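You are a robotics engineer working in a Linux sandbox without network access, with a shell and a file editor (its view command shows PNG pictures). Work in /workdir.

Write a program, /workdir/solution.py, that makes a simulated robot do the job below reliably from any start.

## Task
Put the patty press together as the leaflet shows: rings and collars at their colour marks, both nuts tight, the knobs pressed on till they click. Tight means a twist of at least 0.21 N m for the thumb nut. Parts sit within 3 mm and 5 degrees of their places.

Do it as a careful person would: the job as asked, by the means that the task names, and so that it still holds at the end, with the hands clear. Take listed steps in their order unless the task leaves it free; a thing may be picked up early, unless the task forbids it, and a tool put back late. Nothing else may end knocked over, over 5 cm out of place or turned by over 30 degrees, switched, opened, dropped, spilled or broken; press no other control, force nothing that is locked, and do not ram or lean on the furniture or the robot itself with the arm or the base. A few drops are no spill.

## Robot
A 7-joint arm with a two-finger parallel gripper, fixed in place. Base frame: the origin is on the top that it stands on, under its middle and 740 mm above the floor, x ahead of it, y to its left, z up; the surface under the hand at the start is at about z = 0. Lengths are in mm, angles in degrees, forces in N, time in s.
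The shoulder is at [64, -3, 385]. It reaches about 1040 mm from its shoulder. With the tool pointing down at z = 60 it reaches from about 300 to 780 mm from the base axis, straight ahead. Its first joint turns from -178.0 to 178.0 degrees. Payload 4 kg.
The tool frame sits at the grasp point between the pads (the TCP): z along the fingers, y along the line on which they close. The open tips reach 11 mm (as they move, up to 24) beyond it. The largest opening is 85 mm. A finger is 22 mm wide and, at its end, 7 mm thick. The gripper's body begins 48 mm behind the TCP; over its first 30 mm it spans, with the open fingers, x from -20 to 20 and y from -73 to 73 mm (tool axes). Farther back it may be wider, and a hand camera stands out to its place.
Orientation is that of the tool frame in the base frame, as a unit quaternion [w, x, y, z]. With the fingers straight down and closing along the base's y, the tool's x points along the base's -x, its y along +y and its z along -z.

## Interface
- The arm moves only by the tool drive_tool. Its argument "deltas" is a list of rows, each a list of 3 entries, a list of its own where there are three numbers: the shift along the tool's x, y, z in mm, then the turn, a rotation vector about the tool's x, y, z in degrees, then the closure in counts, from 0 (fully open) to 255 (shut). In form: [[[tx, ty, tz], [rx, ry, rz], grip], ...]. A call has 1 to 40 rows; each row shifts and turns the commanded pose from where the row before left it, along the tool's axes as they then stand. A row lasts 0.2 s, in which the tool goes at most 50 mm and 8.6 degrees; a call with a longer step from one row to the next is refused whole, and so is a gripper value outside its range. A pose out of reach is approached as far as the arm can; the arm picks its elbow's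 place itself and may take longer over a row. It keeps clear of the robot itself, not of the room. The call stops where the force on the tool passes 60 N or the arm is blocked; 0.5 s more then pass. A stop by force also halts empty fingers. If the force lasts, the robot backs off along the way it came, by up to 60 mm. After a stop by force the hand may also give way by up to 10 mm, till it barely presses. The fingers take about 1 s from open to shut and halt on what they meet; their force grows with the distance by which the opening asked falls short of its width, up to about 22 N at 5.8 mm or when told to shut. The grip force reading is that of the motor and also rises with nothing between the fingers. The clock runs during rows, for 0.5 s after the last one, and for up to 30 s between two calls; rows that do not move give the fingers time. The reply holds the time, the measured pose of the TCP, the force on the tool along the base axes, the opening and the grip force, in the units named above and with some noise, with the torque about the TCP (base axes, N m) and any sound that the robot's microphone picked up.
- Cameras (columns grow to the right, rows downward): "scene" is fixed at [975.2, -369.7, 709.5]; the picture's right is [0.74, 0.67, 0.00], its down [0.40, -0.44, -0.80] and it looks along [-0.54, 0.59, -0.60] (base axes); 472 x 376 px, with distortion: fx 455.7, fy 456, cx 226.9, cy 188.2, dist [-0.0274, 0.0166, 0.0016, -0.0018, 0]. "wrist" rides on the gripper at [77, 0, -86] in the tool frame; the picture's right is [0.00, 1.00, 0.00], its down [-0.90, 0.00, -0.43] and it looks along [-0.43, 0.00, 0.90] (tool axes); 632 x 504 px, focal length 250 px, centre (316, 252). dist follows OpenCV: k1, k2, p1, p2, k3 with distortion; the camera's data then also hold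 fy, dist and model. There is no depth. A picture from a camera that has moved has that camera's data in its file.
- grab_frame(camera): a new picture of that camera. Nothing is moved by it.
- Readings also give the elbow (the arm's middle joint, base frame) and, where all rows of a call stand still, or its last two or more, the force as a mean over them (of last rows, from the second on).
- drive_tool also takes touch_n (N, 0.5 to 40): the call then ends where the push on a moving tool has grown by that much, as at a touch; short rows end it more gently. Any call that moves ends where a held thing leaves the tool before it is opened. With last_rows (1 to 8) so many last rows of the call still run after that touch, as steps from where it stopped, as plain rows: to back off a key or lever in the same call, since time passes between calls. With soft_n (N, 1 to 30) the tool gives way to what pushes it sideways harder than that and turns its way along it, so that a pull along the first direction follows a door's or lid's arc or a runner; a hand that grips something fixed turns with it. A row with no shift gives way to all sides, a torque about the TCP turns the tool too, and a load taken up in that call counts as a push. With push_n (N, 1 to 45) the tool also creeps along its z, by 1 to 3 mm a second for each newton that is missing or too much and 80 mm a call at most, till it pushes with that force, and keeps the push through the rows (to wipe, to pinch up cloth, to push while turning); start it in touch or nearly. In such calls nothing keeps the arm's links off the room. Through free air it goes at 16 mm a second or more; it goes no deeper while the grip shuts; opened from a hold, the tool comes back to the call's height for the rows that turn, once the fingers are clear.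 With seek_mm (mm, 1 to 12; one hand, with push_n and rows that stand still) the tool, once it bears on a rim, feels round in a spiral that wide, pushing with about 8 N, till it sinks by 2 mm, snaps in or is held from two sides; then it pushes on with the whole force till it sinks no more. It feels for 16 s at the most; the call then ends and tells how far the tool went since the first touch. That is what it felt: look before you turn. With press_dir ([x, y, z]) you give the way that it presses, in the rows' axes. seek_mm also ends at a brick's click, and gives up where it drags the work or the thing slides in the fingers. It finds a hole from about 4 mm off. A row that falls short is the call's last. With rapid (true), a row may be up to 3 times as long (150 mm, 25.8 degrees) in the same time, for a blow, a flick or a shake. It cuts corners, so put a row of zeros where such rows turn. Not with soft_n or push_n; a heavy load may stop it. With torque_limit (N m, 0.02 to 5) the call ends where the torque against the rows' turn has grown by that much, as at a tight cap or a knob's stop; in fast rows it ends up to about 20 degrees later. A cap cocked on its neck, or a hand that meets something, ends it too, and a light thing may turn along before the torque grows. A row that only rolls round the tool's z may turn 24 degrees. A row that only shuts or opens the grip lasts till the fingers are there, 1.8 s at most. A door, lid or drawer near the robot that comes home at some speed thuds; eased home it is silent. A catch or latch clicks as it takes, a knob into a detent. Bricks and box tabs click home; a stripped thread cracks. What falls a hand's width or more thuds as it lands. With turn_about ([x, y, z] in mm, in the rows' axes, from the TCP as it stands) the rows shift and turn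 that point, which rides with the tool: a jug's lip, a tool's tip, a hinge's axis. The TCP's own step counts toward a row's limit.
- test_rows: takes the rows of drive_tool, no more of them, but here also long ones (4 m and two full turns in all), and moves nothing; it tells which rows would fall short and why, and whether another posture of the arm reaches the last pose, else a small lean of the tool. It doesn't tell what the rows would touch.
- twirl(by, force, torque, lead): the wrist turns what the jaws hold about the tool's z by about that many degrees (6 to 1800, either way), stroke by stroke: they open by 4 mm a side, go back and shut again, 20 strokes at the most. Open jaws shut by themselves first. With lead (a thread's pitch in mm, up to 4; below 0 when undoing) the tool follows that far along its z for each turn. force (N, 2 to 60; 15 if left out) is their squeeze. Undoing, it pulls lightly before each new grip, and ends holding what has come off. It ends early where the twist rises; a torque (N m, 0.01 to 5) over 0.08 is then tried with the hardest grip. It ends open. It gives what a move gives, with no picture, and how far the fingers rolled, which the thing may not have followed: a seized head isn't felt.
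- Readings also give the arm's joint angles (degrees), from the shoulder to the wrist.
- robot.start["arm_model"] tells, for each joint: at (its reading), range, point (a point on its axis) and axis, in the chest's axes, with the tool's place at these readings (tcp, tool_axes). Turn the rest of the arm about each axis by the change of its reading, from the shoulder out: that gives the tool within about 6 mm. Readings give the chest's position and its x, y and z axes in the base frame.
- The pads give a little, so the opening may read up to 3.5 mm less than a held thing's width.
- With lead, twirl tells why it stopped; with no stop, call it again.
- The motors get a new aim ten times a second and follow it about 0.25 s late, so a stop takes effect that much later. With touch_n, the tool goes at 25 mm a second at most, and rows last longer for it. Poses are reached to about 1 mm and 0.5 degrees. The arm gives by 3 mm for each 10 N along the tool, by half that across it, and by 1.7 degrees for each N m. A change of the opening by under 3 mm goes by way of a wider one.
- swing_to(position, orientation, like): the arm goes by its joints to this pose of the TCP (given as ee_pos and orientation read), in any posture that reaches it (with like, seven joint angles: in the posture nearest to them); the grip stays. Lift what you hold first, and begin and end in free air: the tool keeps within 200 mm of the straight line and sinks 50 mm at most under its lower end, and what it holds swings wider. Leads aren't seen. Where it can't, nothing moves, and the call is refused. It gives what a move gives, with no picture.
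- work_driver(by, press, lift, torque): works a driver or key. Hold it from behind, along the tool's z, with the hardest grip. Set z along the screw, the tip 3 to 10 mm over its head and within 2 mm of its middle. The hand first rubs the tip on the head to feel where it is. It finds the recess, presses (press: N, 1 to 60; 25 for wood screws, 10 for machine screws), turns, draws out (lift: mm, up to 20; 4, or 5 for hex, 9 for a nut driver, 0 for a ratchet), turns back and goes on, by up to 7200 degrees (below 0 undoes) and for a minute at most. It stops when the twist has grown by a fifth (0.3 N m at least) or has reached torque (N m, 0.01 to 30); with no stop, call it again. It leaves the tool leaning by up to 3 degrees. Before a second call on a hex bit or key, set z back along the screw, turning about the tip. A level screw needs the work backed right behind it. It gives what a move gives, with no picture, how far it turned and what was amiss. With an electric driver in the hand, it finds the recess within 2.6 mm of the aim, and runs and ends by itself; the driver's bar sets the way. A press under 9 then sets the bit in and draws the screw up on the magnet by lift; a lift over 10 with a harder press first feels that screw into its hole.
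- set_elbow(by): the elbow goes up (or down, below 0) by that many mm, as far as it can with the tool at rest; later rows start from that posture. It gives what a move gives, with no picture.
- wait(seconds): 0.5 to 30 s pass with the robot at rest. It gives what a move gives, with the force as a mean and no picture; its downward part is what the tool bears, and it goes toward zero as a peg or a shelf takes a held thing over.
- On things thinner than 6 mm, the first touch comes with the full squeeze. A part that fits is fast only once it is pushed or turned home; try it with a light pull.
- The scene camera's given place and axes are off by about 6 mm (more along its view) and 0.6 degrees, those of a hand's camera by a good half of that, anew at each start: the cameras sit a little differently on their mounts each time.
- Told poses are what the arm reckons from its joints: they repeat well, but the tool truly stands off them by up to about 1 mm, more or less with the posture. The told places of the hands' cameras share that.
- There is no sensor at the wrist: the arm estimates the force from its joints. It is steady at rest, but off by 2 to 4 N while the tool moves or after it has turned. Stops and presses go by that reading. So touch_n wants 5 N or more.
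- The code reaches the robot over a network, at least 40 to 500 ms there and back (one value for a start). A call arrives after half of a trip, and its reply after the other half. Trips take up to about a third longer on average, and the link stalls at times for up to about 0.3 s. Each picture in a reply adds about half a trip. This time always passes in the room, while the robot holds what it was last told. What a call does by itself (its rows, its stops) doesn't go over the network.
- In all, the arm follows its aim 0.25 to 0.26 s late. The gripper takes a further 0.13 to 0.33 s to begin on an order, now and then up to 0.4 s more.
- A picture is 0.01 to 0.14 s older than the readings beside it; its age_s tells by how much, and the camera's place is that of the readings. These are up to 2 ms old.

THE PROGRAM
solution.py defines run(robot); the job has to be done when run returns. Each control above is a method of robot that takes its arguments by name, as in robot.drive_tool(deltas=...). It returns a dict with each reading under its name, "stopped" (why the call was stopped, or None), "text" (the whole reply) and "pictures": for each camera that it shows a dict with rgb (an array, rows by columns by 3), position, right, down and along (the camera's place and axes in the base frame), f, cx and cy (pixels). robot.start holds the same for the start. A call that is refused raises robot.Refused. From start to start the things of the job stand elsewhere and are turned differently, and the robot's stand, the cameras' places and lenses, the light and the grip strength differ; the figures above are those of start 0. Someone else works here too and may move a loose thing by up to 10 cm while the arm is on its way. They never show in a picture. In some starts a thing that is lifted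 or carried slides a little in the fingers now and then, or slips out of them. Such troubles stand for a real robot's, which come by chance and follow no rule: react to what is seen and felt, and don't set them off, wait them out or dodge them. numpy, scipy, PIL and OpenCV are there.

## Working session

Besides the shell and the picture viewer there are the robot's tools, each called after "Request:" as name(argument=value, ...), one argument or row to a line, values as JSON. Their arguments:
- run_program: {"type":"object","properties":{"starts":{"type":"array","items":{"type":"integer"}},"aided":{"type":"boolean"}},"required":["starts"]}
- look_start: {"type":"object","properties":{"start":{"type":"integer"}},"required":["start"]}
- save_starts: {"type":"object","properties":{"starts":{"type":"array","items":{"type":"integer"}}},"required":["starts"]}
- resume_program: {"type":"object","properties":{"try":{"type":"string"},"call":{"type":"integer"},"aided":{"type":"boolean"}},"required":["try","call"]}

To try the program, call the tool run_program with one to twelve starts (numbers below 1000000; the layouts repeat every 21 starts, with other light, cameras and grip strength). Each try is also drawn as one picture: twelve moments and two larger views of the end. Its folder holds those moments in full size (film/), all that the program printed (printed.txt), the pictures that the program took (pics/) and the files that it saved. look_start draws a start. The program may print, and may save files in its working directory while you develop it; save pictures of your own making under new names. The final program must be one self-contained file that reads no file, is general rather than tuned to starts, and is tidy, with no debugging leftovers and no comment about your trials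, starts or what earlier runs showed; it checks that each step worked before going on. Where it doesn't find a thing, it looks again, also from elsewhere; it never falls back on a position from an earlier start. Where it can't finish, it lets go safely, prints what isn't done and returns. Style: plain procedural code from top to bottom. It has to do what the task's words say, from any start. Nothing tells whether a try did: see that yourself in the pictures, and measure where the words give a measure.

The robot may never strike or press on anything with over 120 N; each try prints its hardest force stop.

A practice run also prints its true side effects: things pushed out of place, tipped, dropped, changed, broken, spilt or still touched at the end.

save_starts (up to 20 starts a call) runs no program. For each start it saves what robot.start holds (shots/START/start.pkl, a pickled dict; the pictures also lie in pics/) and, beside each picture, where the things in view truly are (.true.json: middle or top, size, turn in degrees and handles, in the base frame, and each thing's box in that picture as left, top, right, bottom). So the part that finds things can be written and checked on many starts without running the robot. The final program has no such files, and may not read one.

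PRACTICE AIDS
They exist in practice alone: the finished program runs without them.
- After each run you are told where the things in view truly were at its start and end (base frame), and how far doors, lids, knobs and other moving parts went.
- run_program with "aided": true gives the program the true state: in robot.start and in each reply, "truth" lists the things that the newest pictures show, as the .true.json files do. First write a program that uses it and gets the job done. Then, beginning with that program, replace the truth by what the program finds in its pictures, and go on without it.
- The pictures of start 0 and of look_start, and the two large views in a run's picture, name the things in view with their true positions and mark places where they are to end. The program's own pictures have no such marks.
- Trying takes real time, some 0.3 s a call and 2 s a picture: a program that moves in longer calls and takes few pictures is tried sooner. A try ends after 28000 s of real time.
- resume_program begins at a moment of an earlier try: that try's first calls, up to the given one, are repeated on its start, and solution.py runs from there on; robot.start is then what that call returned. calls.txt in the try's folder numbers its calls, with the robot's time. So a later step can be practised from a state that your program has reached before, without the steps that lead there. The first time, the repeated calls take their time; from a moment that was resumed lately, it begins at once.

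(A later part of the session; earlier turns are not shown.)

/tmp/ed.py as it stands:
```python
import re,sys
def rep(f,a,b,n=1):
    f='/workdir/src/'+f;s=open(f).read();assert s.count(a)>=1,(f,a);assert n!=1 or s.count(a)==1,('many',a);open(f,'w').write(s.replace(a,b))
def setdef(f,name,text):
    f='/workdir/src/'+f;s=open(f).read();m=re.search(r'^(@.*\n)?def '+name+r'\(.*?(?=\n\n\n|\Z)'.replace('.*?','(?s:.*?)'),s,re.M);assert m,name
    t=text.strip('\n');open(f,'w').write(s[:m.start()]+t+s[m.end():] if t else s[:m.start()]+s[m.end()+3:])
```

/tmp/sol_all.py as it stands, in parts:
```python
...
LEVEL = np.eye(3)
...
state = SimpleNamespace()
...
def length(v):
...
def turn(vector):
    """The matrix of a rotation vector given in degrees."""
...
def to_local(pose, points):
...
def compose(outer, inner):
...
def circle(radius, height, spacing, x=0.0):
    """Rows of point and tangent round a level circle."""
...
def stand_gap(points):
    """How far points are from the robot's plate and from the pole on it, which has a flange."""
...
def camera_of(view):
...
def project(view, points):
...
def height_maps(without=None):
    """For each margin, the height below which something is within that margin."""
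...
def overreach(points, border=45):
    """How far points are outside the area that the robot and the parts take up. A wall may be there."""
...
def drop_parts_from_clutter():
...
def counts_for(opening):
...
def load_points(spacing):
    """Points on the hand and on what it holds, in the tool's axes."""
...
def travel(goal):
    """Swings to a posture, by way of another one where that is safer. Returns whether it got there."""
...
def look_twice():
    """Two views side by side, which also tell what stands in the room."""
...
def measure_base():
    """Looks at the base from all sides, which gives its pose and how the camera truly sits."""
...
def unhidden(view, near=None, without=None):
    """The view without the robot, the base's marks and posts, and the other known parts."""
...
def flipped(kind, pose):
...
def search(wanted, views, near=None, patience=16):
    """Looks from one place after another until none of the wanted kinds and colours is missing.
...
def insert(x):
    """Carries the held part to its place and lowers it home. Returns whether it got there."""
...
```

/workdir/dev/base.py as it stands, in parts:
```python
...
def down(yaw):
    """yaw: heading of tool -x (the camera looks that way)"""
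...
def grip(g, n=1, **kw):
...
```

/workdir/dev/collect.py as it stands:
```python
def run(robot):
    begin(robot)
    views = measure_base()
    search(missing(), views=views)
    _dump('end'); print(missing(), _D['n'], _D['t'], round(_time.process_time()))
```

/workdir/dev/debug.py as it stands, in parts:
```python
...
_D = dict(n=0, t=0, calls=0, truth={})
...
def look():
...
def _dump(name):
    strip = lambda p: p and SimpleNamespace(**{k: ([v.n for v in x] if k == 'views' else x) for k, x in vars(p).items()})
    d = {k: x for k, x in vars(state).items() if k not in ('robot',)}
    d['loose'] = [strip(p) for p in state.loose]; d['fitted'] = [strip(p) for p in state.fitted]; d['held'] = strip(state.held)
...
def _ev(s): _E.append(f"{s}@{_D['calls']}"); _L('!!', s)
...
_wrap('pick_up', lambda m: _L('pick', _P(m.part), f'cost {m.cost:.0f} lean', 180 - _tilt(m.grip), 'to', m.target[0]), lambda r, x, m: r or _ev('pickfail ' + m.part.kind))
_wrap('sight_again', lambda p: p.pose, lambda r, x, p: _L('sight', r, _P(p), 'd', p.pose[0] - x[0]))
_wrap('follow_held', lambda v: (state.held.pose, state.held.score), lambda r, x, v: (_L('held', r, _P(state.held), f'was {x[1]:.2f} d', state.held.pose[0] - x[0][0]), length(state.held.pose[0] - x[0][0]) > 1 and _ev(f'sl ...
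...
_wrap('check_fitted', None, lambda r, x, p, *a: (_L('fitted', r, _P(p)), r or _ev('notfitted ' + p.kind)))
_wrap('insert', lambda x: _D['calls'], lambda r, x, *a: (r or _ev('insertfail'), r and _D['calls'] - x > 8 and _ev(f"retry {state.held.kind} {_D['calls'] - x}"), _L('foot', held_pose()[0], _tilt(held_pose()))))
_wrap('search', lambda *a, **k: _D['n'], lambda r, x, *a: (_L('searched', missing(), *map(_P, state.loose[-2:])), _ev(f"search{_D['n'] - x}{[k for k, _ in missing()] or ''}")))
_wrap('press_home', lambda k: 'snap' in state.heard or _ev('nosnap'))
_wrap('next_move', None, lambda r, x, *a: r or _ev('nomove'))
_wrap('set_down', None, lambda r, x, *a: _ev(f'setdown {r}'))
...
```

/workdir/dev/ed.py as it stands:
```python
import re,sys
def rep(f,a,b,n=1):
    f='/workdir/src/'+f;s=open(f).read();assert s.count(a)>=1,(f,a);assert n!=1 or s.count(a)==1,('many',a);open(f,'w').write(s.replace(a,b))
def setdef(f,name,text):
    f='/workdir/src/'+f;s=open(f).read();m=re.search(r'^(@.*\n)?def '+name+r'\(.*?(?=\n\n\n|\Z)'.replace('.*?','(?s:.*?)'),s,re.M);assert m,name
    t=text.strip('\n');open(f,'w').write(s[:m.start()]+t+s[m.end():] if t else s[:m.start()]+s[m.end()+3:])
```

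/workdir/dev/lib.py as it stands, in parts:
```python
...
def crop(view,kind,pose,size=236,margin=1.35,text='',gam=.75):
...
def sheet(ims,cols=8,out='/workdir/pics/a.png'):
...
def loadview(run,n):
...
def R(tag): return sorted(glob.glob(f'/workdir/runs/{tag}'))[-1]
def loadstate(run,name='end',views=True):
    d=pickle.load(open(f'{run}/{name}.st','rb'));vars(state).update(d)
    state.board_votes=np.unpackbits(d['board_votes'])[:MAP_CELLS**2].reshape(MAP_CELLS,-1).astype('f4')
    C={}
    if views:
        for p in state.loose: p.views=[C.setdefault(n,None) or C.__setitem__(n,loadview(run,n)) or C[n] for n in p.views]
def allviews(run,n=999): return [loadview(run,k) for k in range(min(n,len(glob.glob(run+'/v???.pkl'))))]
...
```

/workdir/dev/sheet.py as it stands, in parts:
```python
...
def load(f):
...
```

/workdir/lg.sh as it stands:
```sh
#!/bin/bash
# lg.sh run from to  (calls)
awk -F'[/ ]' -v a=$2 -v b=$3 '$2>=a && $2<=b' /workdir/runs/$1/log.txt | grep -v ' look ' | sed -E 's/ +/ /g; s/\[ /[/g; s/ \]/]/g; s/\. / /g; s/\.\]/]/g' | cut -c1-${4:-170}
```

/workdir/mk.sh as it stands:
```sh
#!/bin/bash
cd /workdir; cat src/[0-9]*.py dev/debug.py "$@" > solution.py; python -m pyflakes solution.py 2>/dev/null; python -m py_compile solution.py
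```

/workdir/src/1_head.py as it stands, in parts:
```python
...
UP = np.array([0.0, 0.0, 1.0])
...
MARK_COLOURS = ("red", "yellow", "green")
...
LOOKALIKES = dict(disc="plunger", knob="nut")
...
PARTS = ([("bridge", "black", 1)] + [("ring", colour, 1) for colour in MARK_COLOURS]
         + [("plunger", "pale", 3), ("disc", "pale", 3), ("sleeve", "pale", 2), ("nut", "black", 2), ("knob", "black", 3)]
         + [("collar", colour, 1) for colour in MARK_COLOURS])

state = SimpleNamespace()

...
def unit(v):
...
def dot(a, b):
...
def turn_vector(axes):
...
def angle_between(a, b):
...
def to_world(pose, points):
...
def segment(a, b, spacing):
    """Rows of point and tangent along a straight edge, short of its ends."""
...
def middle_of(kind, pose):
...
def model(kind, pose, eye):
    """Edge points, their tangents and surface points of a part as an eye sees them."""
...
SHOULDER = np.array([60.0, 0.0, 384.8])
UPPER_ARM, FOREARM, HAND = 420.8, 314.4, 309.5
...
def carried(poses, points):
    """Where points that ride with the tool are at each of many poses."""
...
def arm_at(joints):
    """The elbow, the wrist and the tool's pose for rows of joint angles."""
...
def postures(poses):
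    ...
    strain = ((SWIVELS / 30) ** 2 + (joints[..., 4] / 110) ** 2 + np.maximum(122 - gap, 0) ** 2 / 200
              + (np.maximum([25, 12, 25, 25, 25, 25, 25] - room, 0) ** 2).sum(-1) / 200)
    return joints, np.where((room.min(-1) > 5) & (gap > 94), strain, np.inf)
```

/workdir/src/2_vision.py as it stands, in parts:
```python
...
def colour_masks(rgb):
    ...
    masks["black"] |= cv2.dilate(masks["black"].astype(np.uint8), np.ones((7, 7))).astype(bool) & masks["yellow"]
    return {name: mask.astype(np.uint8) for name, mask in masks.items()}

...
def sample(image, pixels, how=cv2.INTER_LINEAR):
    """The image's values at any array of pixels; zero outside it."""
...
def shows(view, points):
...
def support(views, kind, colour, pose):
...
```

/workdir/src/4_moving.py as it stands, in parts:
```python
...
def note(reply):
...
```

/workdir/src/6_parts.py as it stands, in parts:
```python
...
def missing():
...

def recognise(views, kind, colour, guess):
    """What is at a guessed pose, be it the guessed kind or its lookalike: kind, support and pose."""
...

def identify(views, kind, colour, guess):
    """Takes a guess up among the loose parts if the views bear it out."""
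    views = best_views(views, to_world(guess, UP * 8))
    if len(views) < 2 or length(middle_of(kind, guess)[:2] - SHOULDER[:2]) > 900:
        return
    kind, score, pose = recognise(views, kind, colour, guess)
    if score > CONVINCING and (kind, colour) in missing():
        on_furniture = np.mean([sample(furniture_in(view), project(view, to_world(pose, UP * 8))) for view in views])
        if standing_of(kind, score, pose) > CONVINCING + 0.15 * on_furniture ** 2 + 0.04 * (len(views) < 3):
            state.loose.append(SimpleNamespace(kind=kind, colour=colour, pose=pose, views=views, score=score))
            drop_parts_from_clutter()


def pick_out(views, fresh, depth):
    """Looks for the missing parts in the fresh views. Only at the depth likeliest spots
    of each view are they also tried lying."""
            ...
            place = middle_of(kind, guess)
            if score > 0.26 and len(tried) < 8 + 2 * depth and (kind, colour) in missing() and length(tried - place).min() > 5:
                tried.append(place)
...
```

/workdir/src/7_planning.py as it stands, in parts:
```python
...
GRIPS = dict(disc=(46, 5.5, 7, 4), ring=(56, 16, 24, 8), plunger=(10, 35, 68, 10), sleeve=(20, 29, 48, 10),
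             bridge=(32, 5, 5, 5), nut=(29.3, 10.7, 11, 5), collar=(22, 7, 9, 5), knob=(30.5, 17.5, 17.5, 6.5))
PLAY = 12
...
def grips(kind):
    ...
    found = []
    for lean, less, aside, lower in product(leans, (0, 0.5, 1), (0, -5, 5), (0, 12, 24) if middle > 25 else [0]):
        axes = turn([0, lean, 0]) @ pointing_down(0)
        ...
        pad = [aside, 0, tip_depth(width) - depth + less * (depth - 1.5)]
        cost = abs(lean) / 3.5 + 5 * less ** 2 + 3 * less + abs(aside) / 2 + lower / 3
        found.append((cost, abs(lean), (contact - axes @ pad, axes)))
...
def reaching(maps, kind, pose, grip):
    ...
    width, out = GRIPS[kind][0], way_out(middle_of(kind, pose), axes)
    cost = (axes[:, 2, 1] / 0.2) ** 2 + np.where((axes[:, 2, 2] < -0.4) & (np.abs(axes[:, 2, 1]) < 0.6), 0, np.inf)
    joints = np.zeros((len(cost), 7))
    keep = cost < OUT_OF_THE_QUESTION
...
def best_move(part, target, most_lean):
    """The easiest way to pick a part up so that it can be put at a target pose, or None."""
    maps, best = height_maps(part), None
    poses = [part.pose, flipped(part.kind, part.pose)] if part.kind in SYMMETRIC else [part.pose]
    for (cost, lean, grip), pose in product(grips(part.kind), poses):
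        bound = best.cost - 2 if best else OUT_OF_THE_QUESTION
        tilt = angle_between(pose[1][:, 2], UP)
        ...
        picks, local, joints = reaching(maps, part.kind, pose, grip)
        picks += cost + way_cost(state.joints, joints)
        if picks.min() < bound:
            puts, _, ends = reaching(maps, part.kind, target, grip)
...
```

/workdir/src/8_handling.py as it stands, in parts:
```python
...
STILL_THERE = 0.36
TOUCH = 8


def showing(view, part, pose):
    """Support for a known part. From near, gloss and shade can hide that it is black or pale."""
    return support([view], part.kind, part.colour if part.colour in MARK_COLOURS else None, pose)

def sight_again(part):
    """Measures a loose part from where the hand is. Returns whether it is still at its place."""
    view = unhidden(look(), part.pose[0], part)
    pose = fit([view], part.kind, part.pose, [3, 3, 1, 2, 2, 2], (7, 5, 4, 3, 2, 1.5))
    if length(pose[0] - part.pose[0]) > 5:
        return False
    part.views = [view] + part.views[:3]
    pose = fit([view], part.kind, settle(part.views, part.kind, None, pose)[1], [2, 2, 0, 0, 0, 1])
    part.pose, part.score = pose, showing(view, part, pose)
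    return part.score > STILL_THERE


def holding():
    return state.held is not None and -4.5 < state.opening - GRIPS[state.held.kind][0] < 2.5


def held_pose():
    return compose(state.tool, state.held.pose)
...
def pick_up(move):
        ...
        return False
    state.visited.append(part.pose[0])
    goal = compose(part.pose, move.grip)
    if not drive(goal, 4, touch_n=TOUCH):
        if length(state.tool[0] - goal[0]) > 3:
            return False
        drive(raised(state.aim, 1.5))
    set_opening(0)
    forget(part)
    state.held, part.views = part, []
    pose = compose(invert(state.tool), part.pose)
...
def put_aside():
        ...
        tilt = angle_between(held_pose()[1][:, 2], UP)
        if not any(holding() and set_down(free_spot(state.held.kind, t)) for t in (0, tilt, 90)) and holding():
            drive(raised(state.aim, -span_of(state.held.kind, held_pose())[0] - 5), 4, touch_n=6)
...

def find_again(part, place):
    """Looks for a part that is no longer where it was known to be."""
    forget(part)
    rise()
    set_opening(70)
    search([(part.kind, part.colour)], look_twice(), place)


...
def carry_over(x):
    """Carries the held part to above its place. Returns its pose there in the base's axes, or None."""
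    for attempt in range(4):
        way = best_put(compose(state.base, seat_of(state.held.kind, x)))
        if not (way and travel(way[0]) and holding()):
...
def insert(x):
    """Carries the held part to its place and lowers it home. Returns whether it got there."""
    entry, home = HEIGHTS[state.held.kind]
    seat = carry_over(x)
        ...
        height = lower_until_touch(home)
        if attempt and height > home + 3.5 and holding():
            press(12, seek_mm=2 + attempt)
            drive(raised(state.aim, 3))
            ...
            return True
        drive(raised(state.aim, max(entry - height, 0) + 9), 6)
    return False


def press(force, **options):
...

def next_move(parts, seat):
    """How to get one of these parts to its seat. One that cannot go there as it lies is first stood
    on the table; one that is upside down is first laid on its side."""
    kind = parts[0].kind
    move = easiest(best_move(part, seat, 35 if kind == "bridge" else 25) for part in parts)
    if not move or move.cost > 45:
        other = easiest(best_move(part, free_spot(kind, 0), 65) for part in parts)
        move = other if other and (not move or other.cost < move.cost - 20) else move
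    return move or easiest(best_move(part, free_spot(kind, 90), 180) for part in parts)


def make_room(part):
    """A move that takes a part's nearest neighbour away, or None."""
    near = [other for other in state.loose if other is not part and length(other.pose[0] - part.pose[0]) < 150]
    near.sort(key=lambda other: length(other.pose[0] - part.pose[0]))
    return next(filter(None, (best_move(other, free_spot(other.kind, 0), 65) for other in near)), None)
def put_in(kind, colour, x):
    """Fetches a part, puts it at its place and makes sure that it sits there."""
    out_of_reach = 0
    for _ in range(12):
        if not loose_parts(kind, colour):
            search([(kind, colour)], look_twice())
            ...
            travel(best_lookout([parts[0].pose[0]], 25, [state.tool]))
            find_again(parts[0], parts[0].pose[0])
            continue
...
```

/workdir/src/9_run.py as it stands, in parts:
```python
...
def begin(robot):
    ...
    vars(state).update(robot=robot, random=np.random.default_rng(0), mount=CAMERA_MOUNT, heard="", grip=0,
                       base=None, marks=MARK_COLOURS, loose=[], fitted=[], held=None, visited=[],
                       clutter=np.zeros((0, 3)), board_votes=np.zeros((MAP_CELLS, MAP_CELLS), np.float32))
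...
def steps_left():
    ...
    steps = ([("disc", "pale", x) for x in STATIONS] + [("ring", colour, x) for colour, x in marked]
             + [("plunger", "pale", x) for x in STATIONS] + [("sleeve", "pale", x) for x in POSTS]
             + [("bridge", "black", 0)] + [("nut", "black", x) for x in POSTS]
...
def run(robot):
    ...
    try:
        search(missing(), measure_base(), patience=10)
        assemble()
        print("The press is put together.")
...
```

View /workdir/pics/a.png

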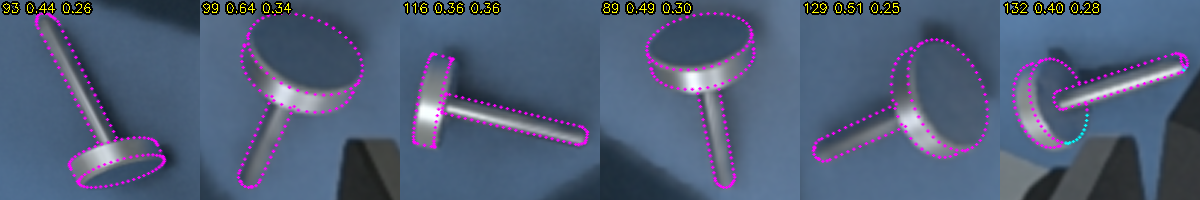

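```bash
cd /workdir && ./lg.sh 018_start114 68 89 130 | grep -vE 'swing|drive'; grep -B1 'sight False' runs/018_start114/log.txt | grep look | head -3;  ./lg.sh 018_start111 56 76 120 | grep -vE 'base|held T'; grep -m1 '/6[2-4] .*look' runs/018_start111/log.txt
```

```text
146/68 base True d [-0.3 0.2] 0.09
146/68 fitted True disc [0.4 0.4 14] t0.0 s0.79
146/68 == PUT disc pale 68 cpu 54
146/68 pick disc [48.2 234.7 0] t0.0 s0.78 cost 38 lean 7.0 to [548.4 -25 14]
156/71 sight True disc [48.1 234.2 0] t0.0 s0.82 d [-0.1 -0.6 0]
159/73 sight False disc [48.3 234.6 0] t0.0 s0.00 d [0.3 0.4 0]
159/73 !! pickfail disc
176/83 searched [] bridge [742.7 -282.4 20.1] t0.0 s0.76 disc [48.4 234.3 -0] t0.0 s0.78
176/83 !! search2
176/83 pick disc [48.4 234.3 -0] t0.0 s0.78 cost 37 lean 7.0 to [548.4 -25 14]
188/86 sight True disc [48.5 234 0] t0.0 s0.86 d [0.2 -0.4 0]
190/88 sight False disc [48.4 234.2 0] t0.0 s0.00 d [-0.1 0.2 0]
190/88 !! pickfail disc
159/73   look 30
190/88   look 36
219/103   look 42
142/56 drive [-193.5 259.3 25.3] F [-0.6 0.3 -0.3] w 46.4 j [94 -33] 
144/58 drive [-192.9 259.4 170.7] F [-0.2 -0.4 -2] w 46.4 j [88 -22] 
144/58 REFUSED swing_to it found no way there; nothing moved {'position': [-21.67101177613921, 398.5050858572083, 158.91
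148/59 swing [-148 410 157] [74 53 -62 120 -95 -40 -48] dq 31 the held thing left the tool; the commanded pose is now th
148/59 !! travelfail
148/59 !! insertfail
148/59 foot [-152.9 415.6 133] 18.3
149/60 drive [-148.6 409.8 174.9] F [-0.3 0.6 -2] w 0.0 j [72 -45] 
151/61 drive [-148.5 409.5 175] F [0.1 0.5 -0.9] w 58.1 j [72 -44] 
152/62 drive [-148.5 409.5 175] F [0.1 0.6 -0.8] w 70.0 j [72 -44] 
154/64 drive [-172.9 379.1 172.7] F [0.6 0.7 -1.7] w 70.0 j [78 -54] 
154/65 searched [] nut [568.8 455 8] t0.0 s0.71 disc [-281.3 214.9 0] t0.0 s0.68
154/65 !! search0
154/65 pick disc [-281.3 214.9 0] t0.0 s0.68 cost 28 lean 24.0 to [257.4 280.6 14]
164/66 swing [-278 216 173] [85 60 -74 126 -105 -37 -6] dq 3 w 70.0
164/67 sight True disc [-281.6 215.7 0] t0.0 s0.69 d [-0.3 0.8 0]
167/68 drive [-277.5 216.3 44.7] F [1 0 0.8] w 58.1 j [91 -27] 
167/69 sight True disc [-282.1 215.1 0] t0.0 s0.57 d [-0.5 -0.6 0]
169/70 drive [-278.5 215.5 27.7] F [-0.1 -0.2 1] w 58.1 j [92 -28] 
171/71 drive [-278.4 215.5 28] F [-0.1 0 0.9] w 46.0 j [92 -28] 
174/73 drive [-277.9 216.3 173.4] F [-0.6 -0.7 -2] w 46.0 j [85 -4] 
174/73 REFUSED swing_to it found no way there; nothing moved {'position': [25.405129255631238, 318.46076477035103, 165.4
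177/74 swing [-212 368 158] [71 55 -58 125 -84 -16 -13] dq 2 w 46.0
177/74 REFUSED swing_to it found no way there; nothing moved {'position': [261.5025795874624, 279.3248828029746, 172.724
180/75 swing [-62 436 158] [59 45 -36 123 -55 8 -44] dq 1 w 46.0
184/76 swing [262 278 173] [35 35 -1 115 -26 47 -35] dq 1 w 46.0
152/63   look 24
```

```bash
cd /workdir && ./lg.sh 018_start111 79 86 130 | grep -vE 'base|held T' ; cat > /tmp/a.py <<'E'
import sys;sys.path.insert(0,'/workdir/dev')
from lib import *
import lib
run=R('018_start114');loadstate(run,'end',False)
p=[p for p in state.loose if p.kind=='disc'][0]
ims=[crop(unhidden(loadview(run,n),p.pose[0],p),'disc',p.pose,200,2,text=str(n)) for n in (29,30)]
run=R('018_start111');loadstate(run,'end',False)
q=flipped('disc',(np.array([-281.6,215.4,0]),LEVEL))
ims+=[crop(loadview(run,n),'disc',q,200,1.3,text=str(n)) for n in (24,25,26,27)]
sheet(ims,6)
E
python /tmp/a.py
```

```text
188/80 drive [261.9 279.2 54] F [-1.5 0.1 -1] w 46.0 j [32 -26] 
190/81 drive [261.8 279.2 48.9] F [0.9 -1 0.4] w 46.0 j [32 -26] stopped in row 6: the force on the tool changed by as much as was
191/82 drive [261.5 278.8 57.2] F [0.7 -1 -1.1] w 46.0 j [32 -27] 
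193/84 drive [261.5 279.9 53.5] F [-0.2 -0.3 0.4] w 46.0 j [32 -26] 
195/85 drive [262.3 280 49] F [-0.4 -0.1 0.3] w 46.0 j [32 -26] stopped in row 5: the force on the tool changed by as much as was 
212/86 drive [259.1 280.1 49] F [-0.6 -2.8 6.6] w 46.0 j [32 -26] 
```

View /workdir/pics/a.png

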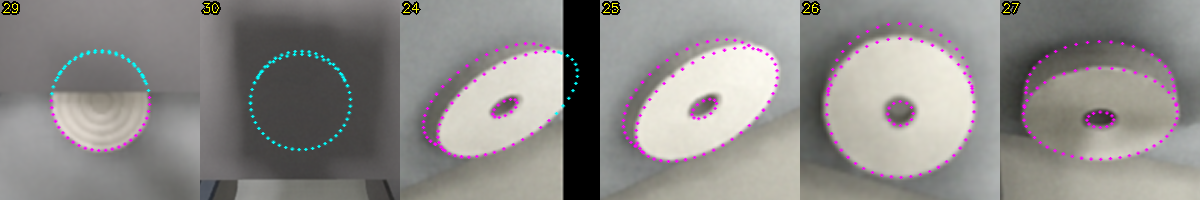

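```bash
cd /workdir && ./lg.sh 018_start117 186 201 100 | grep -vE 'base|held T' | sed 's/REFUSED.*position.: \[/REF /' | cut -c1-80 | head -22; grep -E 'passe|60|blocked' runs/018_start117/log.txt | grep -vE 'REFUSED|as much as' | grep -E 'stop|block' | sed -E 's/ +/ /g' | cut -c1-170 | head -5;  grep -hE 'swing \[ *-[23][0-9][0-9]' runs/018_start117/log.txt | sed -E 's/ +/ /g' | cut -c1-80 | awk -F/ '$2+0<186'
```

```text
358/186 drive [111.7 318.8 172.3] F [-0.4 1.1 -3.3] w 22.9 j [42 123] 
358/187 fitted True plunger [-1.6 -0.1 25] t0.0 s0.57
358/187 == PUT plunger pale 68 cpu 97
358/187 pick plunger [-310.7 72.3 0] t0.0 s0.66 cost 19 lean 7.0 to [53.9 365.5 
368/188 swing [75 -81 184] [-65 47 61 142 -36 62 59] dq 3 w 22.9
369/189 swing [33 -112 175] [-75 48 65 140 -39 62 55] dq 61 the arm was blocked 
371/190 swing [24 -113 173] [-76 47 66 140 -40 61 54] dq 46 the arm was blocked;
372/191 swing [24 -109 175] [-78 47 67 141 -39 62 50] dq 37 the arm was blocked;
374/192 swing [12 -110 177] [-80 45 67 141 -39 60 53] dq 15 the arm was blocked;
375/193 swing [10 -113 177] [-82 45 68 141 -40 60 52] dq 33 the arm was blocked;
376/194 swing [9 -114 177] [-83 44 68 141 -40 60 53] dq 16 the arm was blocked (
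377/195 swing [5 -117 176] [-84 44 68 142 -41 60 52] dq 30 the arm was blocked; 
379/196 swing [3 -116 177] [-85 44 68 142 -41 60 51] dq 29 the arm was blocked; 
380/197 swing [-1 -117 180] [-87 44 70 142 -41 61 48] dq 22 the arm was blocked;
381/198 swing [0 -116 180] [-88 44 70 142 -41 62 48] dq 24 the arm was blocked; 
383/199 swing [-7 -119 180] [-89 44 71 142 -42 62 48] dq 22 the arm was blocked;
384/200 swing [-12 -118 180] [-90 44 72 142 -42 62 47] dq 35 the arm was blocked
384/200 !! travelfail
384/200 !! pickfail plunger
386/201 drive [-11.5 -118.2 180] F [0.9 -0.5 -0.2] w 69.9 j [-90 47] 
369/189 swing [ 33. -112. 175.] [-75 48 65 140 -39 62 55] dq 61 the arm was blocked (hand on something outside); the commanded pose is now the measured one w 22.9
371/190 swing [ 24. -113. 173.] [-76 47 66 140 -40 61 54] dq 46 the arm was blocked; the commanded pose is now the measured one w 22.9
372/191 swing [ 24. -109. 175.] [-78 47 67 141 -39 62 50] dq 37 the arm was blocked; the commanded pose is now the measured one w 22.9
374/192 swing [ 12. -110. 177.] [-80 45 67 141 -39 60 53] dq 15 the arm was blocked; the commanded pose is now the measured one w 22.9
375/193 swing [ 10. -113. 177.] [-82 45 68 141 -40 60 52] dq 33 the arm was blocked; the commanded pose is now the measured one w 22.9
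71/27 swing [-263. 219. 332.] [ 82 35 -61 103 -4 59 -69] dq 1 w 85.3
160/69 swing [-294. 154. 238.] [ 86 55 -81 119 44 42 -8] dq 3 w 57.5
191/87 swing [-305. 328. 245.] [ 84 54 -72 101 43 50 -67] dq 4 w 45.6
234/114 swing [-324. 214. 179.] [ 90 67 -80 117 -109 -47 6] dq 4 w 68.5
250/122 swing [-356. 280. 222.] [ 88 50 -62 124 -66 -13 -6] dq 2 w 55.2
252/123 swing [-282. 299. 230.] [ 80 40 -48 126 -54 10 -17] dq 3 w 55.2
333/170 swing [-317. 328. 224.] [ 87 53 -67 104 45 40 24] dq 2 w 21.6
```

```bash
cd /workdir && ls runs/018_start117/film; python - <<'E'
from PIL import Image
import glob
F=sorted(glob.glob('/workdir/runs/018_start117/film/*'))
f=min(F,key=lambda f:abs(int(f.split('_')[-1][:-5])-385));print(f);im=Image.open(f);print(im.size);im.thumbnail((900,600));im.save('/workdir/pics/a.png')
E
```

```text
00_0s.png
01_63s.png
02_135s.png
03_191s.png
04_264s.png
05_369s.png
06_479s.png
07_657s.png
08_906s.png
09_1131s.png
10_1324s.png
11_1487s.png
/workdir/runs/018_start117/film/05_369s.png
(640, 400)
```

View /workdir/pics/a.png

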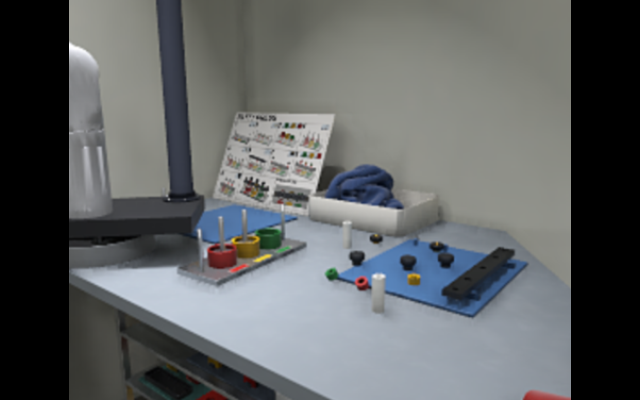

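```bash
cd /workdir && cat > /tmp/a.py <<'E'
import sys;sys.path.insert(0,'/workdir/dev')
from lib import *
run=R('018_start117');loadstate(run,'end',False)
p=np.array([-51,-166,130.]);out=[]
for f in sorted(glob.glob(run+'/v???.pkl'))[::2]:
    d=pickle.load(open(f,'rb'));l=to_local(compose(d['tool'],state.mount),p)
    if l[2]>60 and abs(l[0])<l[2] and -.8*l[2]<l[1]<.3*l[2]: out.append((length(l),int(f[-7:-4])))
out=sorted(out);print(len(out))
ims=[]
for _,n in [out[0],out[len(out)//4],out[len(out)//2]]:
    v=loadview(run,n);im=(255*(v.smooth/255)**.7).astype('uint8')
    for s in (1,-1):
        P=np.vstack([circle(31,z,10)[:,:3] for z in (101,150,200)])+[-51,166*s,0]
        for u in project(v,P[to_local(camera_of(v),P)[:,2]>20]): cv2.circle(im,tuple(int(i) for i in u),2,(255,0,255),-1)
    ims.append(cv2.resize(im,(400,319),interpolation=cv2.INTER_AREA))
sheet(ims,3)
E
python /tmp/a.py
```

```text
20
```

View /workdir/pics/a.png

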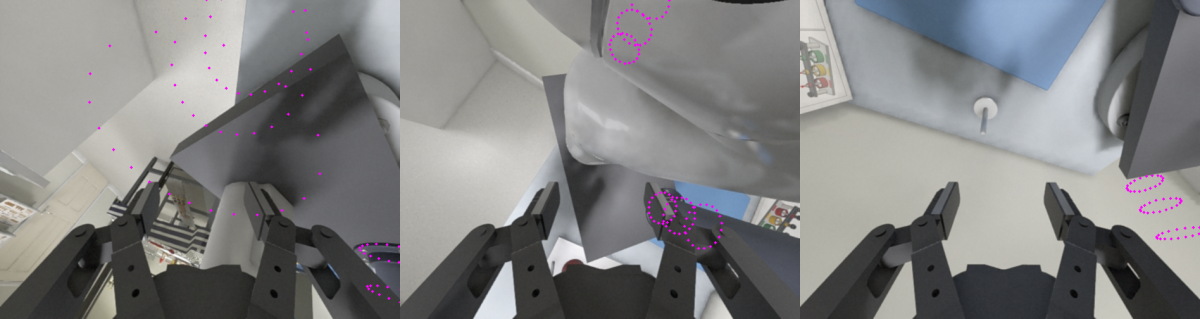

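```bash
cd /workdir
f(){ ./lg.sh $1 $2 $3 400 | grep -E 'drive|foot|swing' | sed -E 's/ w [0-9.]+ j \[[^]]*\]//; s/stopped in row ([0-9]+).*/T\1/; s/^[0-9]+\///; s/drive //' | cut -c1-70 | tr '\n' ';'; echo; echo; }; f 018_start106 243 251; f 018_start116 254 262; f 018_start108 270 278;  f 018_start113 326 334; f 018_start116 322 330; f 018_start109 312 320
```

```text
243 [340.8 354 137.6] F [-1.6 3.1 -4.1] ;244 [340.8 354.7 100.4] F [2.2 -1.5 -1.9] T20;245 [341.8 354.7 142.3] F [1.1 -2 -3.5] ;247 [341.7 354.5 137.3] F [1.6 -1.5 -4] ;248 [341.7 354.2 105.2] F [0.1 -0.7 0.4] T17;249 [339.7 355.9 94.8] F [-0.1 0.6 -0.1] T8;250 [339.8 355.9 97.7] F [0.1 1.7 -0.8] ;251 [339.7 355.8 95] F [0.2 -1 -1.4] T5;251 foot [334.5 356.1 71.7] 0.4;

254 [342.1 369.6 136.7] F [-2.5 -2.5 -5.7] ;255 [342.6 368.9 105.5] F [0.5 2.7 -0.1] T18;256 [343.5 369.6 141.6] F [1.7 2.4 -1.5] ;258 [343.2 369 137.1] F [1.3 3.7 -0.5] ;259 [342.8 369.3 105.6] F [-2.3 -2.9 -2.6] T18;260 [341 368.7 95.5] F [0.9 -2 0.5] T8;261 [341.1 368.6 98] F [1.1 -2.8 -1.8] ;262 [340.8 369 95.7] F [1 0.8 -1.1] T5;262 foot [338.3 369.4 72.1] 0.1;

270 [214.9 356.2 135.3] F [0.1 0.6 0.6] ;271 [215.7 356.5 129.6] F [-0.6 1.4 -0.2] T7;272 [215.4 356 138.8] F [-0.6 1.2 0] ;274 [215.4 356.1 135.5] F [-0.2 -0.1 0.7] ;275 [215.2 356 128.8] F [-2.3 1.3 0.3] T6;276 [215.2 355.1 122.3] F [-0.6 0.7 -0.9] T8;277 [214.7 354.6 124.3] F [1.2 2.7 -1.3] ;278 [214.8 354.9 122.4] F [-0.4 -0.5 0.4] T4;278 foot [214.8 354.3 88.8] 0.6;

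326 [459.8 376.8 130.5] F [-0.8 0.3 -1.7] ;327 [459.5 376.6 125] F [0.9 0 1.3] T6;328 [459.5 377.3 135.9] F [-0.7 0.9 -1.5] ;330 [459.8 377.3 130.8] F [0.6 1.5 -0.9] ;331 [459.5 376.4 124.3] F [-1.6 -1.8 2.5] T6;332 [459.4 375.2 117.8] F [-0.7 0 0.8] T8;333 [459.7 375.6 121.2] F [-0.5 -0.9 0.1] ;334 [459.6 375.4 117.9] F [-0.1 -0.3 1.9] T5;334 foot [460 381.9 88.7] 2.4;

322 [459.4 362.1 131.9] F [2.6 -0.7 2.3] ;323 [459.5 361.2 125.8] F [-3.2 0.8 -1] T7;324 [459.5 361.5 136.4] F [-4.1 -0.5 -2] ;326 [459.5 361.4 132.3] F [-3.5 -0.1 -1.3] ;327 [459.5 361.1 125.8] F [-0.5 1.7 0.1] T6;328 [458.8 360.1 119.1] F [1.3 0.2 -1.5] T8;329 [458.8 360.3 121.6] F [0.2 -0.2 -1.1] ;330 [459.1 360.5 119] F [1.7 0.3 0.3] T5;330 foot [459.2 359.6 89] 0.3;

313 [327.7 370.6 135.9] F [0.5 0.6 -1.6] ;315 [327.9 371.1 131.9] F [0.7 0.4 -1.7] ;316 [328.7 371 126.3] F [-1.5 -0.5 0.3] T6;317 [327.9 371.5 136.6] F [-1.2 -0.7 -0.6] ;319 [328.2 370.9 132.4] F [-1.9 -0.7 -1.7] ;320 [328.5 370 120] F [1.5 -0.1 1.8] T8;320 foot [329.1 370.1 89.5] 0.0;
```

```bash
cd /workdir && cat > /tmp/a.py <<'E'
import sys,re;sys.path.insert(0,'/workdir/dev')
from lib import *
D={};ims=[]
for run in sorted(glob.glob('/workdir/runs/018*')):
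    loadstate(run,'end',False);E={}
    for l in open(run+'/log.txt'):
        if ' look ' in l: n=int(l.split()[-1])
        m=re.search(r'held True (\w+) \[(.*?)\] t(\S+) .* d \[(.*?)\]',l)
        if m: last=m;ln=n
        if ' foot ' in l and float(last[3])>178:
            pos=np.array(last[2].split(),float);x=(pos[0]+2.5)%5-2.5
            E.setdefault(last[1],[]).append([x,pos[1]])
            if last[1]=='nut' and len(ims)<5 and run[-3:] in('108','116','109'):
                v=loadview(run,ln);ims.append(crop(v,'nut',compose(v.tool,(pos,turn([180,0,0]))),236,1.3))
    for k in E: D.setdefault(k,[]).extend(E[k])
for k in D: print(k,len(D[k]),np.mean(D[k],0),np.std(D[k],0))
sheet(ims,5)
E
python /tmp/a.py
```

```text
disc 32 [-0.15  0.22] [0.55 0.12]
plunger 24 [0.35 0.17] [0.74 0.2 ]
ring 20 [-0.1   0.24] [0.42 0.13]
sleeve 11 [0.12 0.14] [0.43 0.12]
nut 16 [0.03 0.23] [0.43 0.1 ]
collar 20 [-0.15  0.26] [0.56 0.12]
knob 23 [-0.07  0.2 ] [0.47 0.11]
bridge 2 [-0.65  0.25] [0.25 0.05]
```

View /workdir/pics/a.png

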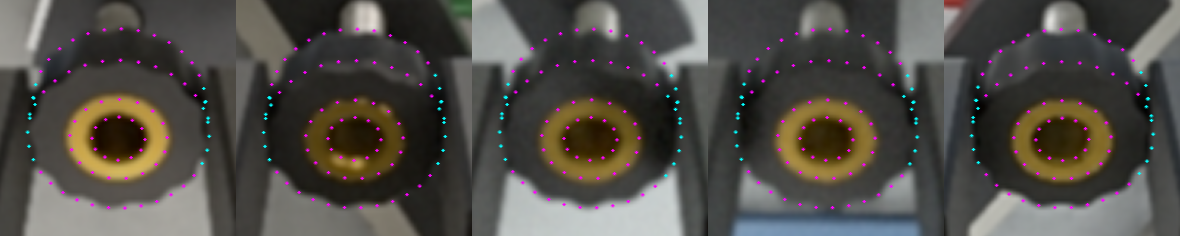

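```bash
cd /workdir && cat > /tmp/e.py <<'E'
import sys;sys.path.insert(0,'/workdir/dev')
from ed import *
rep('1_head.py','[("plunger", "pale", 3), ("disc", "pale", 3), ("sleeve", "pale", 2)','[("plunger", "steel", 3), ("disc", "pale", 3), ("sleeve", "pale", 2)')
rep('1_head.py','''state = SimpleNamespace()''','''COLOURS = {kind: colour for kind, colour, _ in PARTS}

state = SimpleNamespace()''')
rep('1_head.py','''for colour in MARK_COLOURS])

COLOURS''','''for colour in MARK_COLOURS])
COLOURS''')
rep('9_run.py','("plunger", "pale", x)','("plunger", "steel", x)')
rep('1_head.py','''** 2).sum(-1) / 200)''','''** 2).sum(-1) / 200
              + (overreach(elbow + SHOULDER) / 20) ** 2)''')
rep('2_vision.py','''    return {name: mask.astype''','''    masks["steel"] = masks["pale"] | masks["blue"] & (least > 0.5 * most)
    return {name: mask.astype''')
setdef('4_moving.py','swing','''
def swing(joints, retreat=True):
    """Takes the arm by its joints to a posture. Returns whether it got there.
    Where the arm meets something, it notes the place and goes back."""
    before = present_posture()
    place, axes = (a[0] for a in arm_at(joints[None])[2])
    x, y, z, w = Rotation.from_matrix(axes).as_quat().tolist()
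    try:
        stopped = note(state.robot.swing_to(position=place.tolist(), orientation=[w, x, y, z], like=joints.tolist()))["stopped"]
    except state.robot.Refused:
        return False
    arrived = not stopped and length(state.tool[0] - place) < 4 and length(turn_vector(state.tool[1].T @ axes)) < 2
    state.aim = (place, axes) if arrived else state.tool
    if stopped and "left the tool" not in stopped and retreat:
        ahead = arm_at((state.joints + 12 * unit(joints - state.joints))[None])[2]
        state.clutter = np.vstack([state.clutter, carried(ahead, segment((0, 0, 0), -UP * HAND, 15)[:, :3])[0]])
        swing(before, False)
    return arrived
''')
F='6_parts.py'
setdef(F,'recognise','''
def right_way_up(views, kind, pose):
    """The pose, or the same upside down where the views favour that. A disc has a hole in its foot."""
    other = flipped(kind, pose)
    if kind in ("nut", "knob"):
        score, other = settle(views, kind, None, other)
        return other if score > 1.12 * support(views, kind, None, pose) else pose
    votes = 0.0
    for view in views if kind == "disc" else ():
        facing = dot(unit(camera_of(view)[0] - pose[0]), pose[1][:, 2])
        hole, face = (to_world(other if facing > 0 else pose, circle(r, 0, 2)[:, :3]) for r in (2.5, 9))
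        if abs(facing) > 0.3 and shows(view, face).all():
            inner, outer = (sample(view.smooth, project(view, points)).mean() for points in (hole, face))
            votes += facing * np.clip(inner / outer - 0.83, -0.1, 0.1)
    return other if votes < 0 else pose


def recognise(views, kind, colour, guess):
    """What is at a guessed pose, be it the guessed kind or its lookalike: kind, colour, support and pose."""
    score, pose = pin_down(views, kind, colour, guess)
    for plain, marked in LOOKALIKES.items():
        if kind == marked and score < CONVINCING:
            other = pin_down(views, plain, COLOURS[plain], guess)
            if other[0] > max(score, 0.4):
                kind, colour, (score, pose) = plain, COLOURS[plain], other
        if kind == plain and score > 0.4:
            other = pin_down(views, marked, COLOURS[marked], pose)
            if other[0] > (max(0.4, 0.68 * score) if (plain, colour) in missing() else 0.28):
                return marked, COLOURS[marked], max(other[0], (3 * score + other[0]) / 4), other[1]
    return kind, colour, score, pose


def is_new(kind, score, pose):
    """Whether the first views of the table show no such thing at this pose."""
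    earlier = best_views(state.first_views, middle_of(kind, pose))
    return bool(earlier) and support(earlier, kind, None, pose) < 0.55 * score
''')
setdef(F,'identify','''
def identify(views, kind, colour, guess):
    """Takes a guess up among the loose parts if the views bear it out. Less will do where it has newly appeared."""
    views = best_views(views, to_world(guess, UP * 8))
    if len(views) < 2 or length(middle_of(kind, guess)[:2] - SHOULDER[:2]) > 900:
        return
    kind, colour, score, pose = recognise(views, kind, colour, guess)
    if score > CONVINCING - 0.1 and (kind, colour) in missing():
        on_furniture = np.mean([sample(furniture_in(view), project(view, to_world(pose, UP * 8))) for view in views])
        doubt = 0.15 * on_furniture ** 2 + (0.04 if len(views) < 3 else -0.1 * is_new(kind, score, pose))
        if standing_of(kind, score, pose) > CONVINCING + doubt:
            pose = right_way_up(views, kind, pose)
            state.loose.append(SimpleNamespace(kind=kind, colour=colour, pose=pose, views=views, score=score))
            drop_parts_from_clutter()
''')
rep(F,'if score > 0.26 and len(tried)','if score > 0.24 and len(tried)')
F='8_handling.py'
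setdef(F,'sight_again','''
def sight_again(part):
    """Measures a loose part from where the hand is, unless the robot hides it, and forgets it if it is gone.
    Returns whether it still lies as was thought."""
    view, before = unhidden(look(), part.pose[0], part), part.pose
    if shows(view, model(part.kind, before, camera_of(view)[0])[0]).mean() < 0.3:
        return True
    pose = fit([view], part.kind, before, [3, 3, 1, 2, 2, 2], (7, 5, 4, 3, 2, 1.5))
    part.views = [view] + part.views[:3]
    pose = right_way_up(part.views, part.kind, settle(part.views, part.kind, None, pose)[1])
    part.pose = fit([view], part.kind, pose, [2, 2, 0, 0, 0, 1])
    part.score = showing(view, part, part.pose)
    if part.score < STILL_THERE or length(middle_of(part.kind, part.pose) - middle_of(part.kind, before)) > 9:
        forget(part)
        return False
    return angle_between(part.pose[1][:, 2], before[1][:, 2]) < 9
''')
rep(F,'''        if length(state.tool[0] - goal[0]) > 3:
            return False
        drive(raised(state.aim, 1.5))
    set_opening(0)
    forget(part)
''','''        if length(state.tool[0] - goal[0]) > 3:
            return False
        drive(raised(state.aim, 1.5))
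    set_opening(0)
''')
rep(F,'''    state.visited.append(part.pose[0])
''','''    state.visited.append(part.pose[0])
    forget(part)
''')
rep(F,'''for t in (0, tilt, 90)) and holding():''','''for t in TILTS + (tilt,)) and holding():''')
rep(F,'''TOUCH = 8
''','''TOUCH = 8

# The tilts at which a part may be set down on its way to standing upright.
TILTS = (0, 40, 70, 80, 90)
''')
rep(F,'''        if attempt and height > home + 3.5 and holding():
            press(12, seek_mm=2 + attempt)''','''        if height > home + 3.5 and holding() and "snap" not in state.heard:
            press(12, seek_mm=3 + attempt)''')
rep(F,'''    for attempt in range(4):
        view = look()''','''    for attempt in range(3):
        view = look()''')
rep(F,'''+ 9), 6)
    return False''','''+ 9), 6)
    if state.held.kind in ("nut", "knob"):
        state.held.pose = flipped(state.held.kind, state.held.pose)
    return False''')
rep(F,'''lowers it home. Returns whether it got there."""''','''lowers it home. Returns whether it got there.
    A nut or knob that will not go on is taken to be upside down."""''')
setdef(F,'find_again','''
def find_again(part, place):
    """Looks round a place for a part that is no longer where it was known to be."""
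    if (part.kind, part.colour) in missing():
        set_opening(70)
        search([(part.kind, part.colour)], look_twice(), place)
''')
setdef(F,'next_move','''
def next_move(parts, seat):
    """How to get one of these parts to its seat. One that cannot go there as it lies is first set down
    at a free spot, as nearly upright as can be."""
    kind = parts[0].kind
    move = easiest(best_move(part, seat, 35 if kind == "bridge" else 25) for part in parts)
    bound = move.cost - 20 if move else np.inf
    for tilt in TILTS:
        handicap = tilt / 2 + 40 * (tilt > 0 and min(abs(part.pose[1][2, 2] + 1) for part in parts) > (tilt < 50) + 0.5)
        if bound > 25 + handicap:
            other = easiest(best_move(part, free_spot(kind, tilt), 65 + tilt) for part in parts)
            if other and other.cost + handicap < bound:
                move, bound = other, other.cost + handicap
    return move
''')
rep(F,'''            find_again(parts[0], parts[0].pose[0])''','''            forget(parts[0])
            find_again(parts[0], parts[0].pose[0])''')
rep(F,'''                return part
''','''                return part
            forget(part)
''')
rep(F,'''    out_of_reach = 0
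    for _ in range(12):
''','''    out_of_reach = 0
    for state.setbacks in range(14):
''')
rep('7_planning.py','''        picks += cost + way_cost(state.joints, joints)
''','''        picks += cost + way_cost(state.joints, joints) + whims
''')
rep('7_planning.py','''    """The easiest way to pick a part up so that it can be put at a target pose, or None."""
    maps, best = height_maps(part), None
''','''    """The easiest way to pick a part up so that it can be put at a target pose, or None.
    After setbacks, other sides of the part get their chance too."""
    maps, best = height_maps(part), None
    whims = 3 * min(max(state.setbacks - 2, 0), 4) * (1 + spins(part.kind)[:, 0] @ unit(state.random.normal(size=3)))
''')
rep('9_run.py','visited=[],','visited=[], first_views=[], setbacks=0,')
rep('9_run.py','''        search(missing(), measure_base(), patience=10)
''','''        views = measure_base()
        search(missing(), views, patience=10)
        state.first_views = views
''')
s=open('/workdir/dev/debug.py').read()
s=s.replace("if k not in ('robot',)}","if k not in ('robot',)}; d['first_views'] = [v.n for v in state.first_views]")
s=s.replace("r and _D['calls'] - x > 8 and","r and _D['calls'] - x > 12 and")
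open('/workdir/dev/debug.py','w').write(s)
s=open('/workdir/dev/lib.py').read()
s=s.replace("vars(state).update(d)","vars(state).update(first_views=[],setbacks=0);vars(state).update(d)").replace("    if views:\n","    for p in state.loose+state.fitted: p.colour=p.colour if p.kind!='plunger' else 'steel'\n    state.first_views=[loadview(run,n) for n in state.first_views] if views else []\n    if views:\n")
open('/workdir/dev/lib.py','w').write(s)
E
python /tmp/e.py; ./mk.sh; cat > dev/t14.py <<'E'
# planner for dropped attitudes
from lib import *
loadstate(R('018_start106'),'c31',False);rng=np.random.default_rng(1)
for kind,tilt in [('disc',180),('disc',90),('nut',180),('nut',90),('knob',180),('knob',66),('plunger',104),('ring',90),('bridge',0)]:
    out=[]
    for spot in ([250,0,0],[-230,200,0],[650,0,0]):
        p=SimpleNamespace(kind=kind,colour='x',pose=resting(kind,turn(UP*rng.uniform(0,360))@turn([0,tilt,0]),np.array(spot,float),0));state.loose.append(p);t=time.time()
        m=next_move([p],compose(state.base,seat_of(kind,0)))
        out.append((f'c{m.cost:.0f} L{angle_between(-m.grip[1][:,2],UP):.0f} to{angle_between(m.target[1][:,2],UP):.0f}' if m else 'NO')+f' {time.time()-t:.0f}s');forget(p)
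    print(kind,tilt,' | '.join(out),flush=True)
E
cd dev; python t14.py
```

```text
disc 180 c71 L125 to90 2s | c70 L125 to90 2s | c68 L125 to90 2s
disc 90 c20 L34 to0 0s | c33 L65 to40 1s | c24 L24 to0 0s
nut 180 c132 L146 to90 2s | c135 L146 to90 2s | c131 L146 to90 2s
nut 90 c17 L24 to0 0s | c80 L90 to40 2s | c16 L24 to0 0s
knob 180 c64 L125 to90 2s | c62 L125 to90 2s | c61 L125 to90 2s
knob 66 c47 L65 to0 1s | c7 L15 to0 0s | c6 L7 to0 0s
plunger 104 c29 L55 to0 0s | c41 L55 to0 1s | c87 L90 to40 4s
ring 90 c17 L24 to0 0s | c32 L65 to40 1s | c14 L34 to0 0s
bridge 0 c23 L15 to0 0s | c27 L7 to0 0s | c10 L0 to0 0s
```

```bash
cd /workdir && cat > /tmp/e.py <<'E'
import sys;sys.path.insert(0,'/workdir/dev')
from ed import *
F='8_handling.py'
setdef(F,'next_move','''
def next_move(parts, seat):
    """How to get one of these parts to its seat. One that cannot go there as it lies is first set down
    at a free spot, as nearly upright as can be."""
    kind = parts[0].kind
    move = easiest(best_move(part, seat, 35 if kind == "bridge" else 25) for part in parts)
    bound = move.cost - 20 if move else np.inf
    for tilt in TILTS:
        if bound > 25 + tilt:
            other = easiest(best_move(part, free_spot(kind, tilt), 65 + tilt) for part in parts)
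            if other and other.cost + tilt < bound:
                move, bound = other, other.cost + tilt
    return move
''')
F='7_planning.py'
rep(F,'nut=(29.3, 10.7, 11, 5)','nut=(29.3, 10, 11, 5)')
rep(F,'(0, -5, 5), (0, 12, 24)','(0, -5, 5, -8, 8), (0, 12, 24)')
rep(F,'+ abs(aside) / 2 + lower / 3','+ abs(aside) ** 3 / 50 + lower / 3')
rep(F,'''    cost = (axes[:, 2, 1] / 0.2) ** 2 + np.where((axes[:, 2, 2] < -0.4) & (np.abs(axes[:, 2, 1]) < 0.6), 0, np.inf)
''','''    slant, skew = angle_between(axes[:, :, 2], -UP), np.abs(axes[:, 2, 1])
    cost = np.where((slant < 66.5) & (skew < 0.6), (skew / 0.2) ** 2 + (np.maximum(slant - 35, 0) / 6) ** 2, np.inf)
''')
E
python /tmp/e.py; ./mk.sh; cd dev; python t14.py
cat > drop.py <<'E'

# ======== DEV ONLY: drops some parts on purpose, to practise recovery ========
_rng = None; _dropped = set(); _co = carry_over
def carry_over(x):
    global _rng
    _rng = _rng or np.random.default_rng(int(abs(state.mount[0]).sum() * 1e4))
    kind = state.held.kind; key = (kind, x); first = key not in _dropped; _dropped.add(key)
    way = first and _rng.random() < _PDROP.get(kind, .3) and best_put(compose(state.base, seat_of(kind, x)))
    if way:
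        start = present_posture(); f = _rng.uniform(.3, 1)
        mid = start + (way[0] - start) * f
        pose = tuple(a[0] for a in arm_at(mid[None])[2])
        pts = to_world(pose, load_points(12.))
        if stand_gap(pts).min() > 50 and pts[:, 2].min() > 125 and travel(mid):
            d = unit((state.base[0] - state.tool[0]) * [1, 1, 0]) @ state.tool[1] * 12; g = counts_for(GRIPS[kind][0] + 14)
            r = [0, _rng.uniform(-5, 5) * (.2 if kind == 'bridge' else 1), 0]
            note(state.robot.drive_tool(deltas=[[d.tolist(), r, g]] * 5 + [[(-d).tolist(), [-a for a in r], g]] * 5 + [[[0, 0, 0], [0, 0, 0], 255]]))
            state.aim = state.tool; _ev('DROP ' + kind); return None
    return _co(x)
_PDROP = dict(bridge=.5, nut=.5, knob=.4)
E
cd ..; ./mk.sh dev/drop.py
```

```text
disc 180 c78 L125 to90 3s | c77 L125 to90 3s | c75 L125 to90 3s
disc 90 c27 L45 to0 1s | c69 L55 to0 2s | c25 L45 to0 1s
nut 180 c82 L125 to90 3s | c79 L125 to90 3s | c78 L125 to90 3s
nut 90 c43 L24 to0 0s | c41 L90 to70 3s | c43 L24 to0 0s
knob 180 c75 L125 to90 4s | c73 L125 to90 4s | c72 L125 to90 4s
knob 66 c72 L65 to0 3s | c11 L24 to0 0s | c12 L24 to0 0s
plunger 104 c46 L55 to0 3s | c60 L55 to0 3s | c45 L90 to70 7s
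ring 90 c44 L24 to0 0s | c32 L65 to40 2s | c22 L45 to0 1s
bridge 0 c23 L15 to0 0s | c27 L7 to0 0s | c10 L0 to0 0s
```

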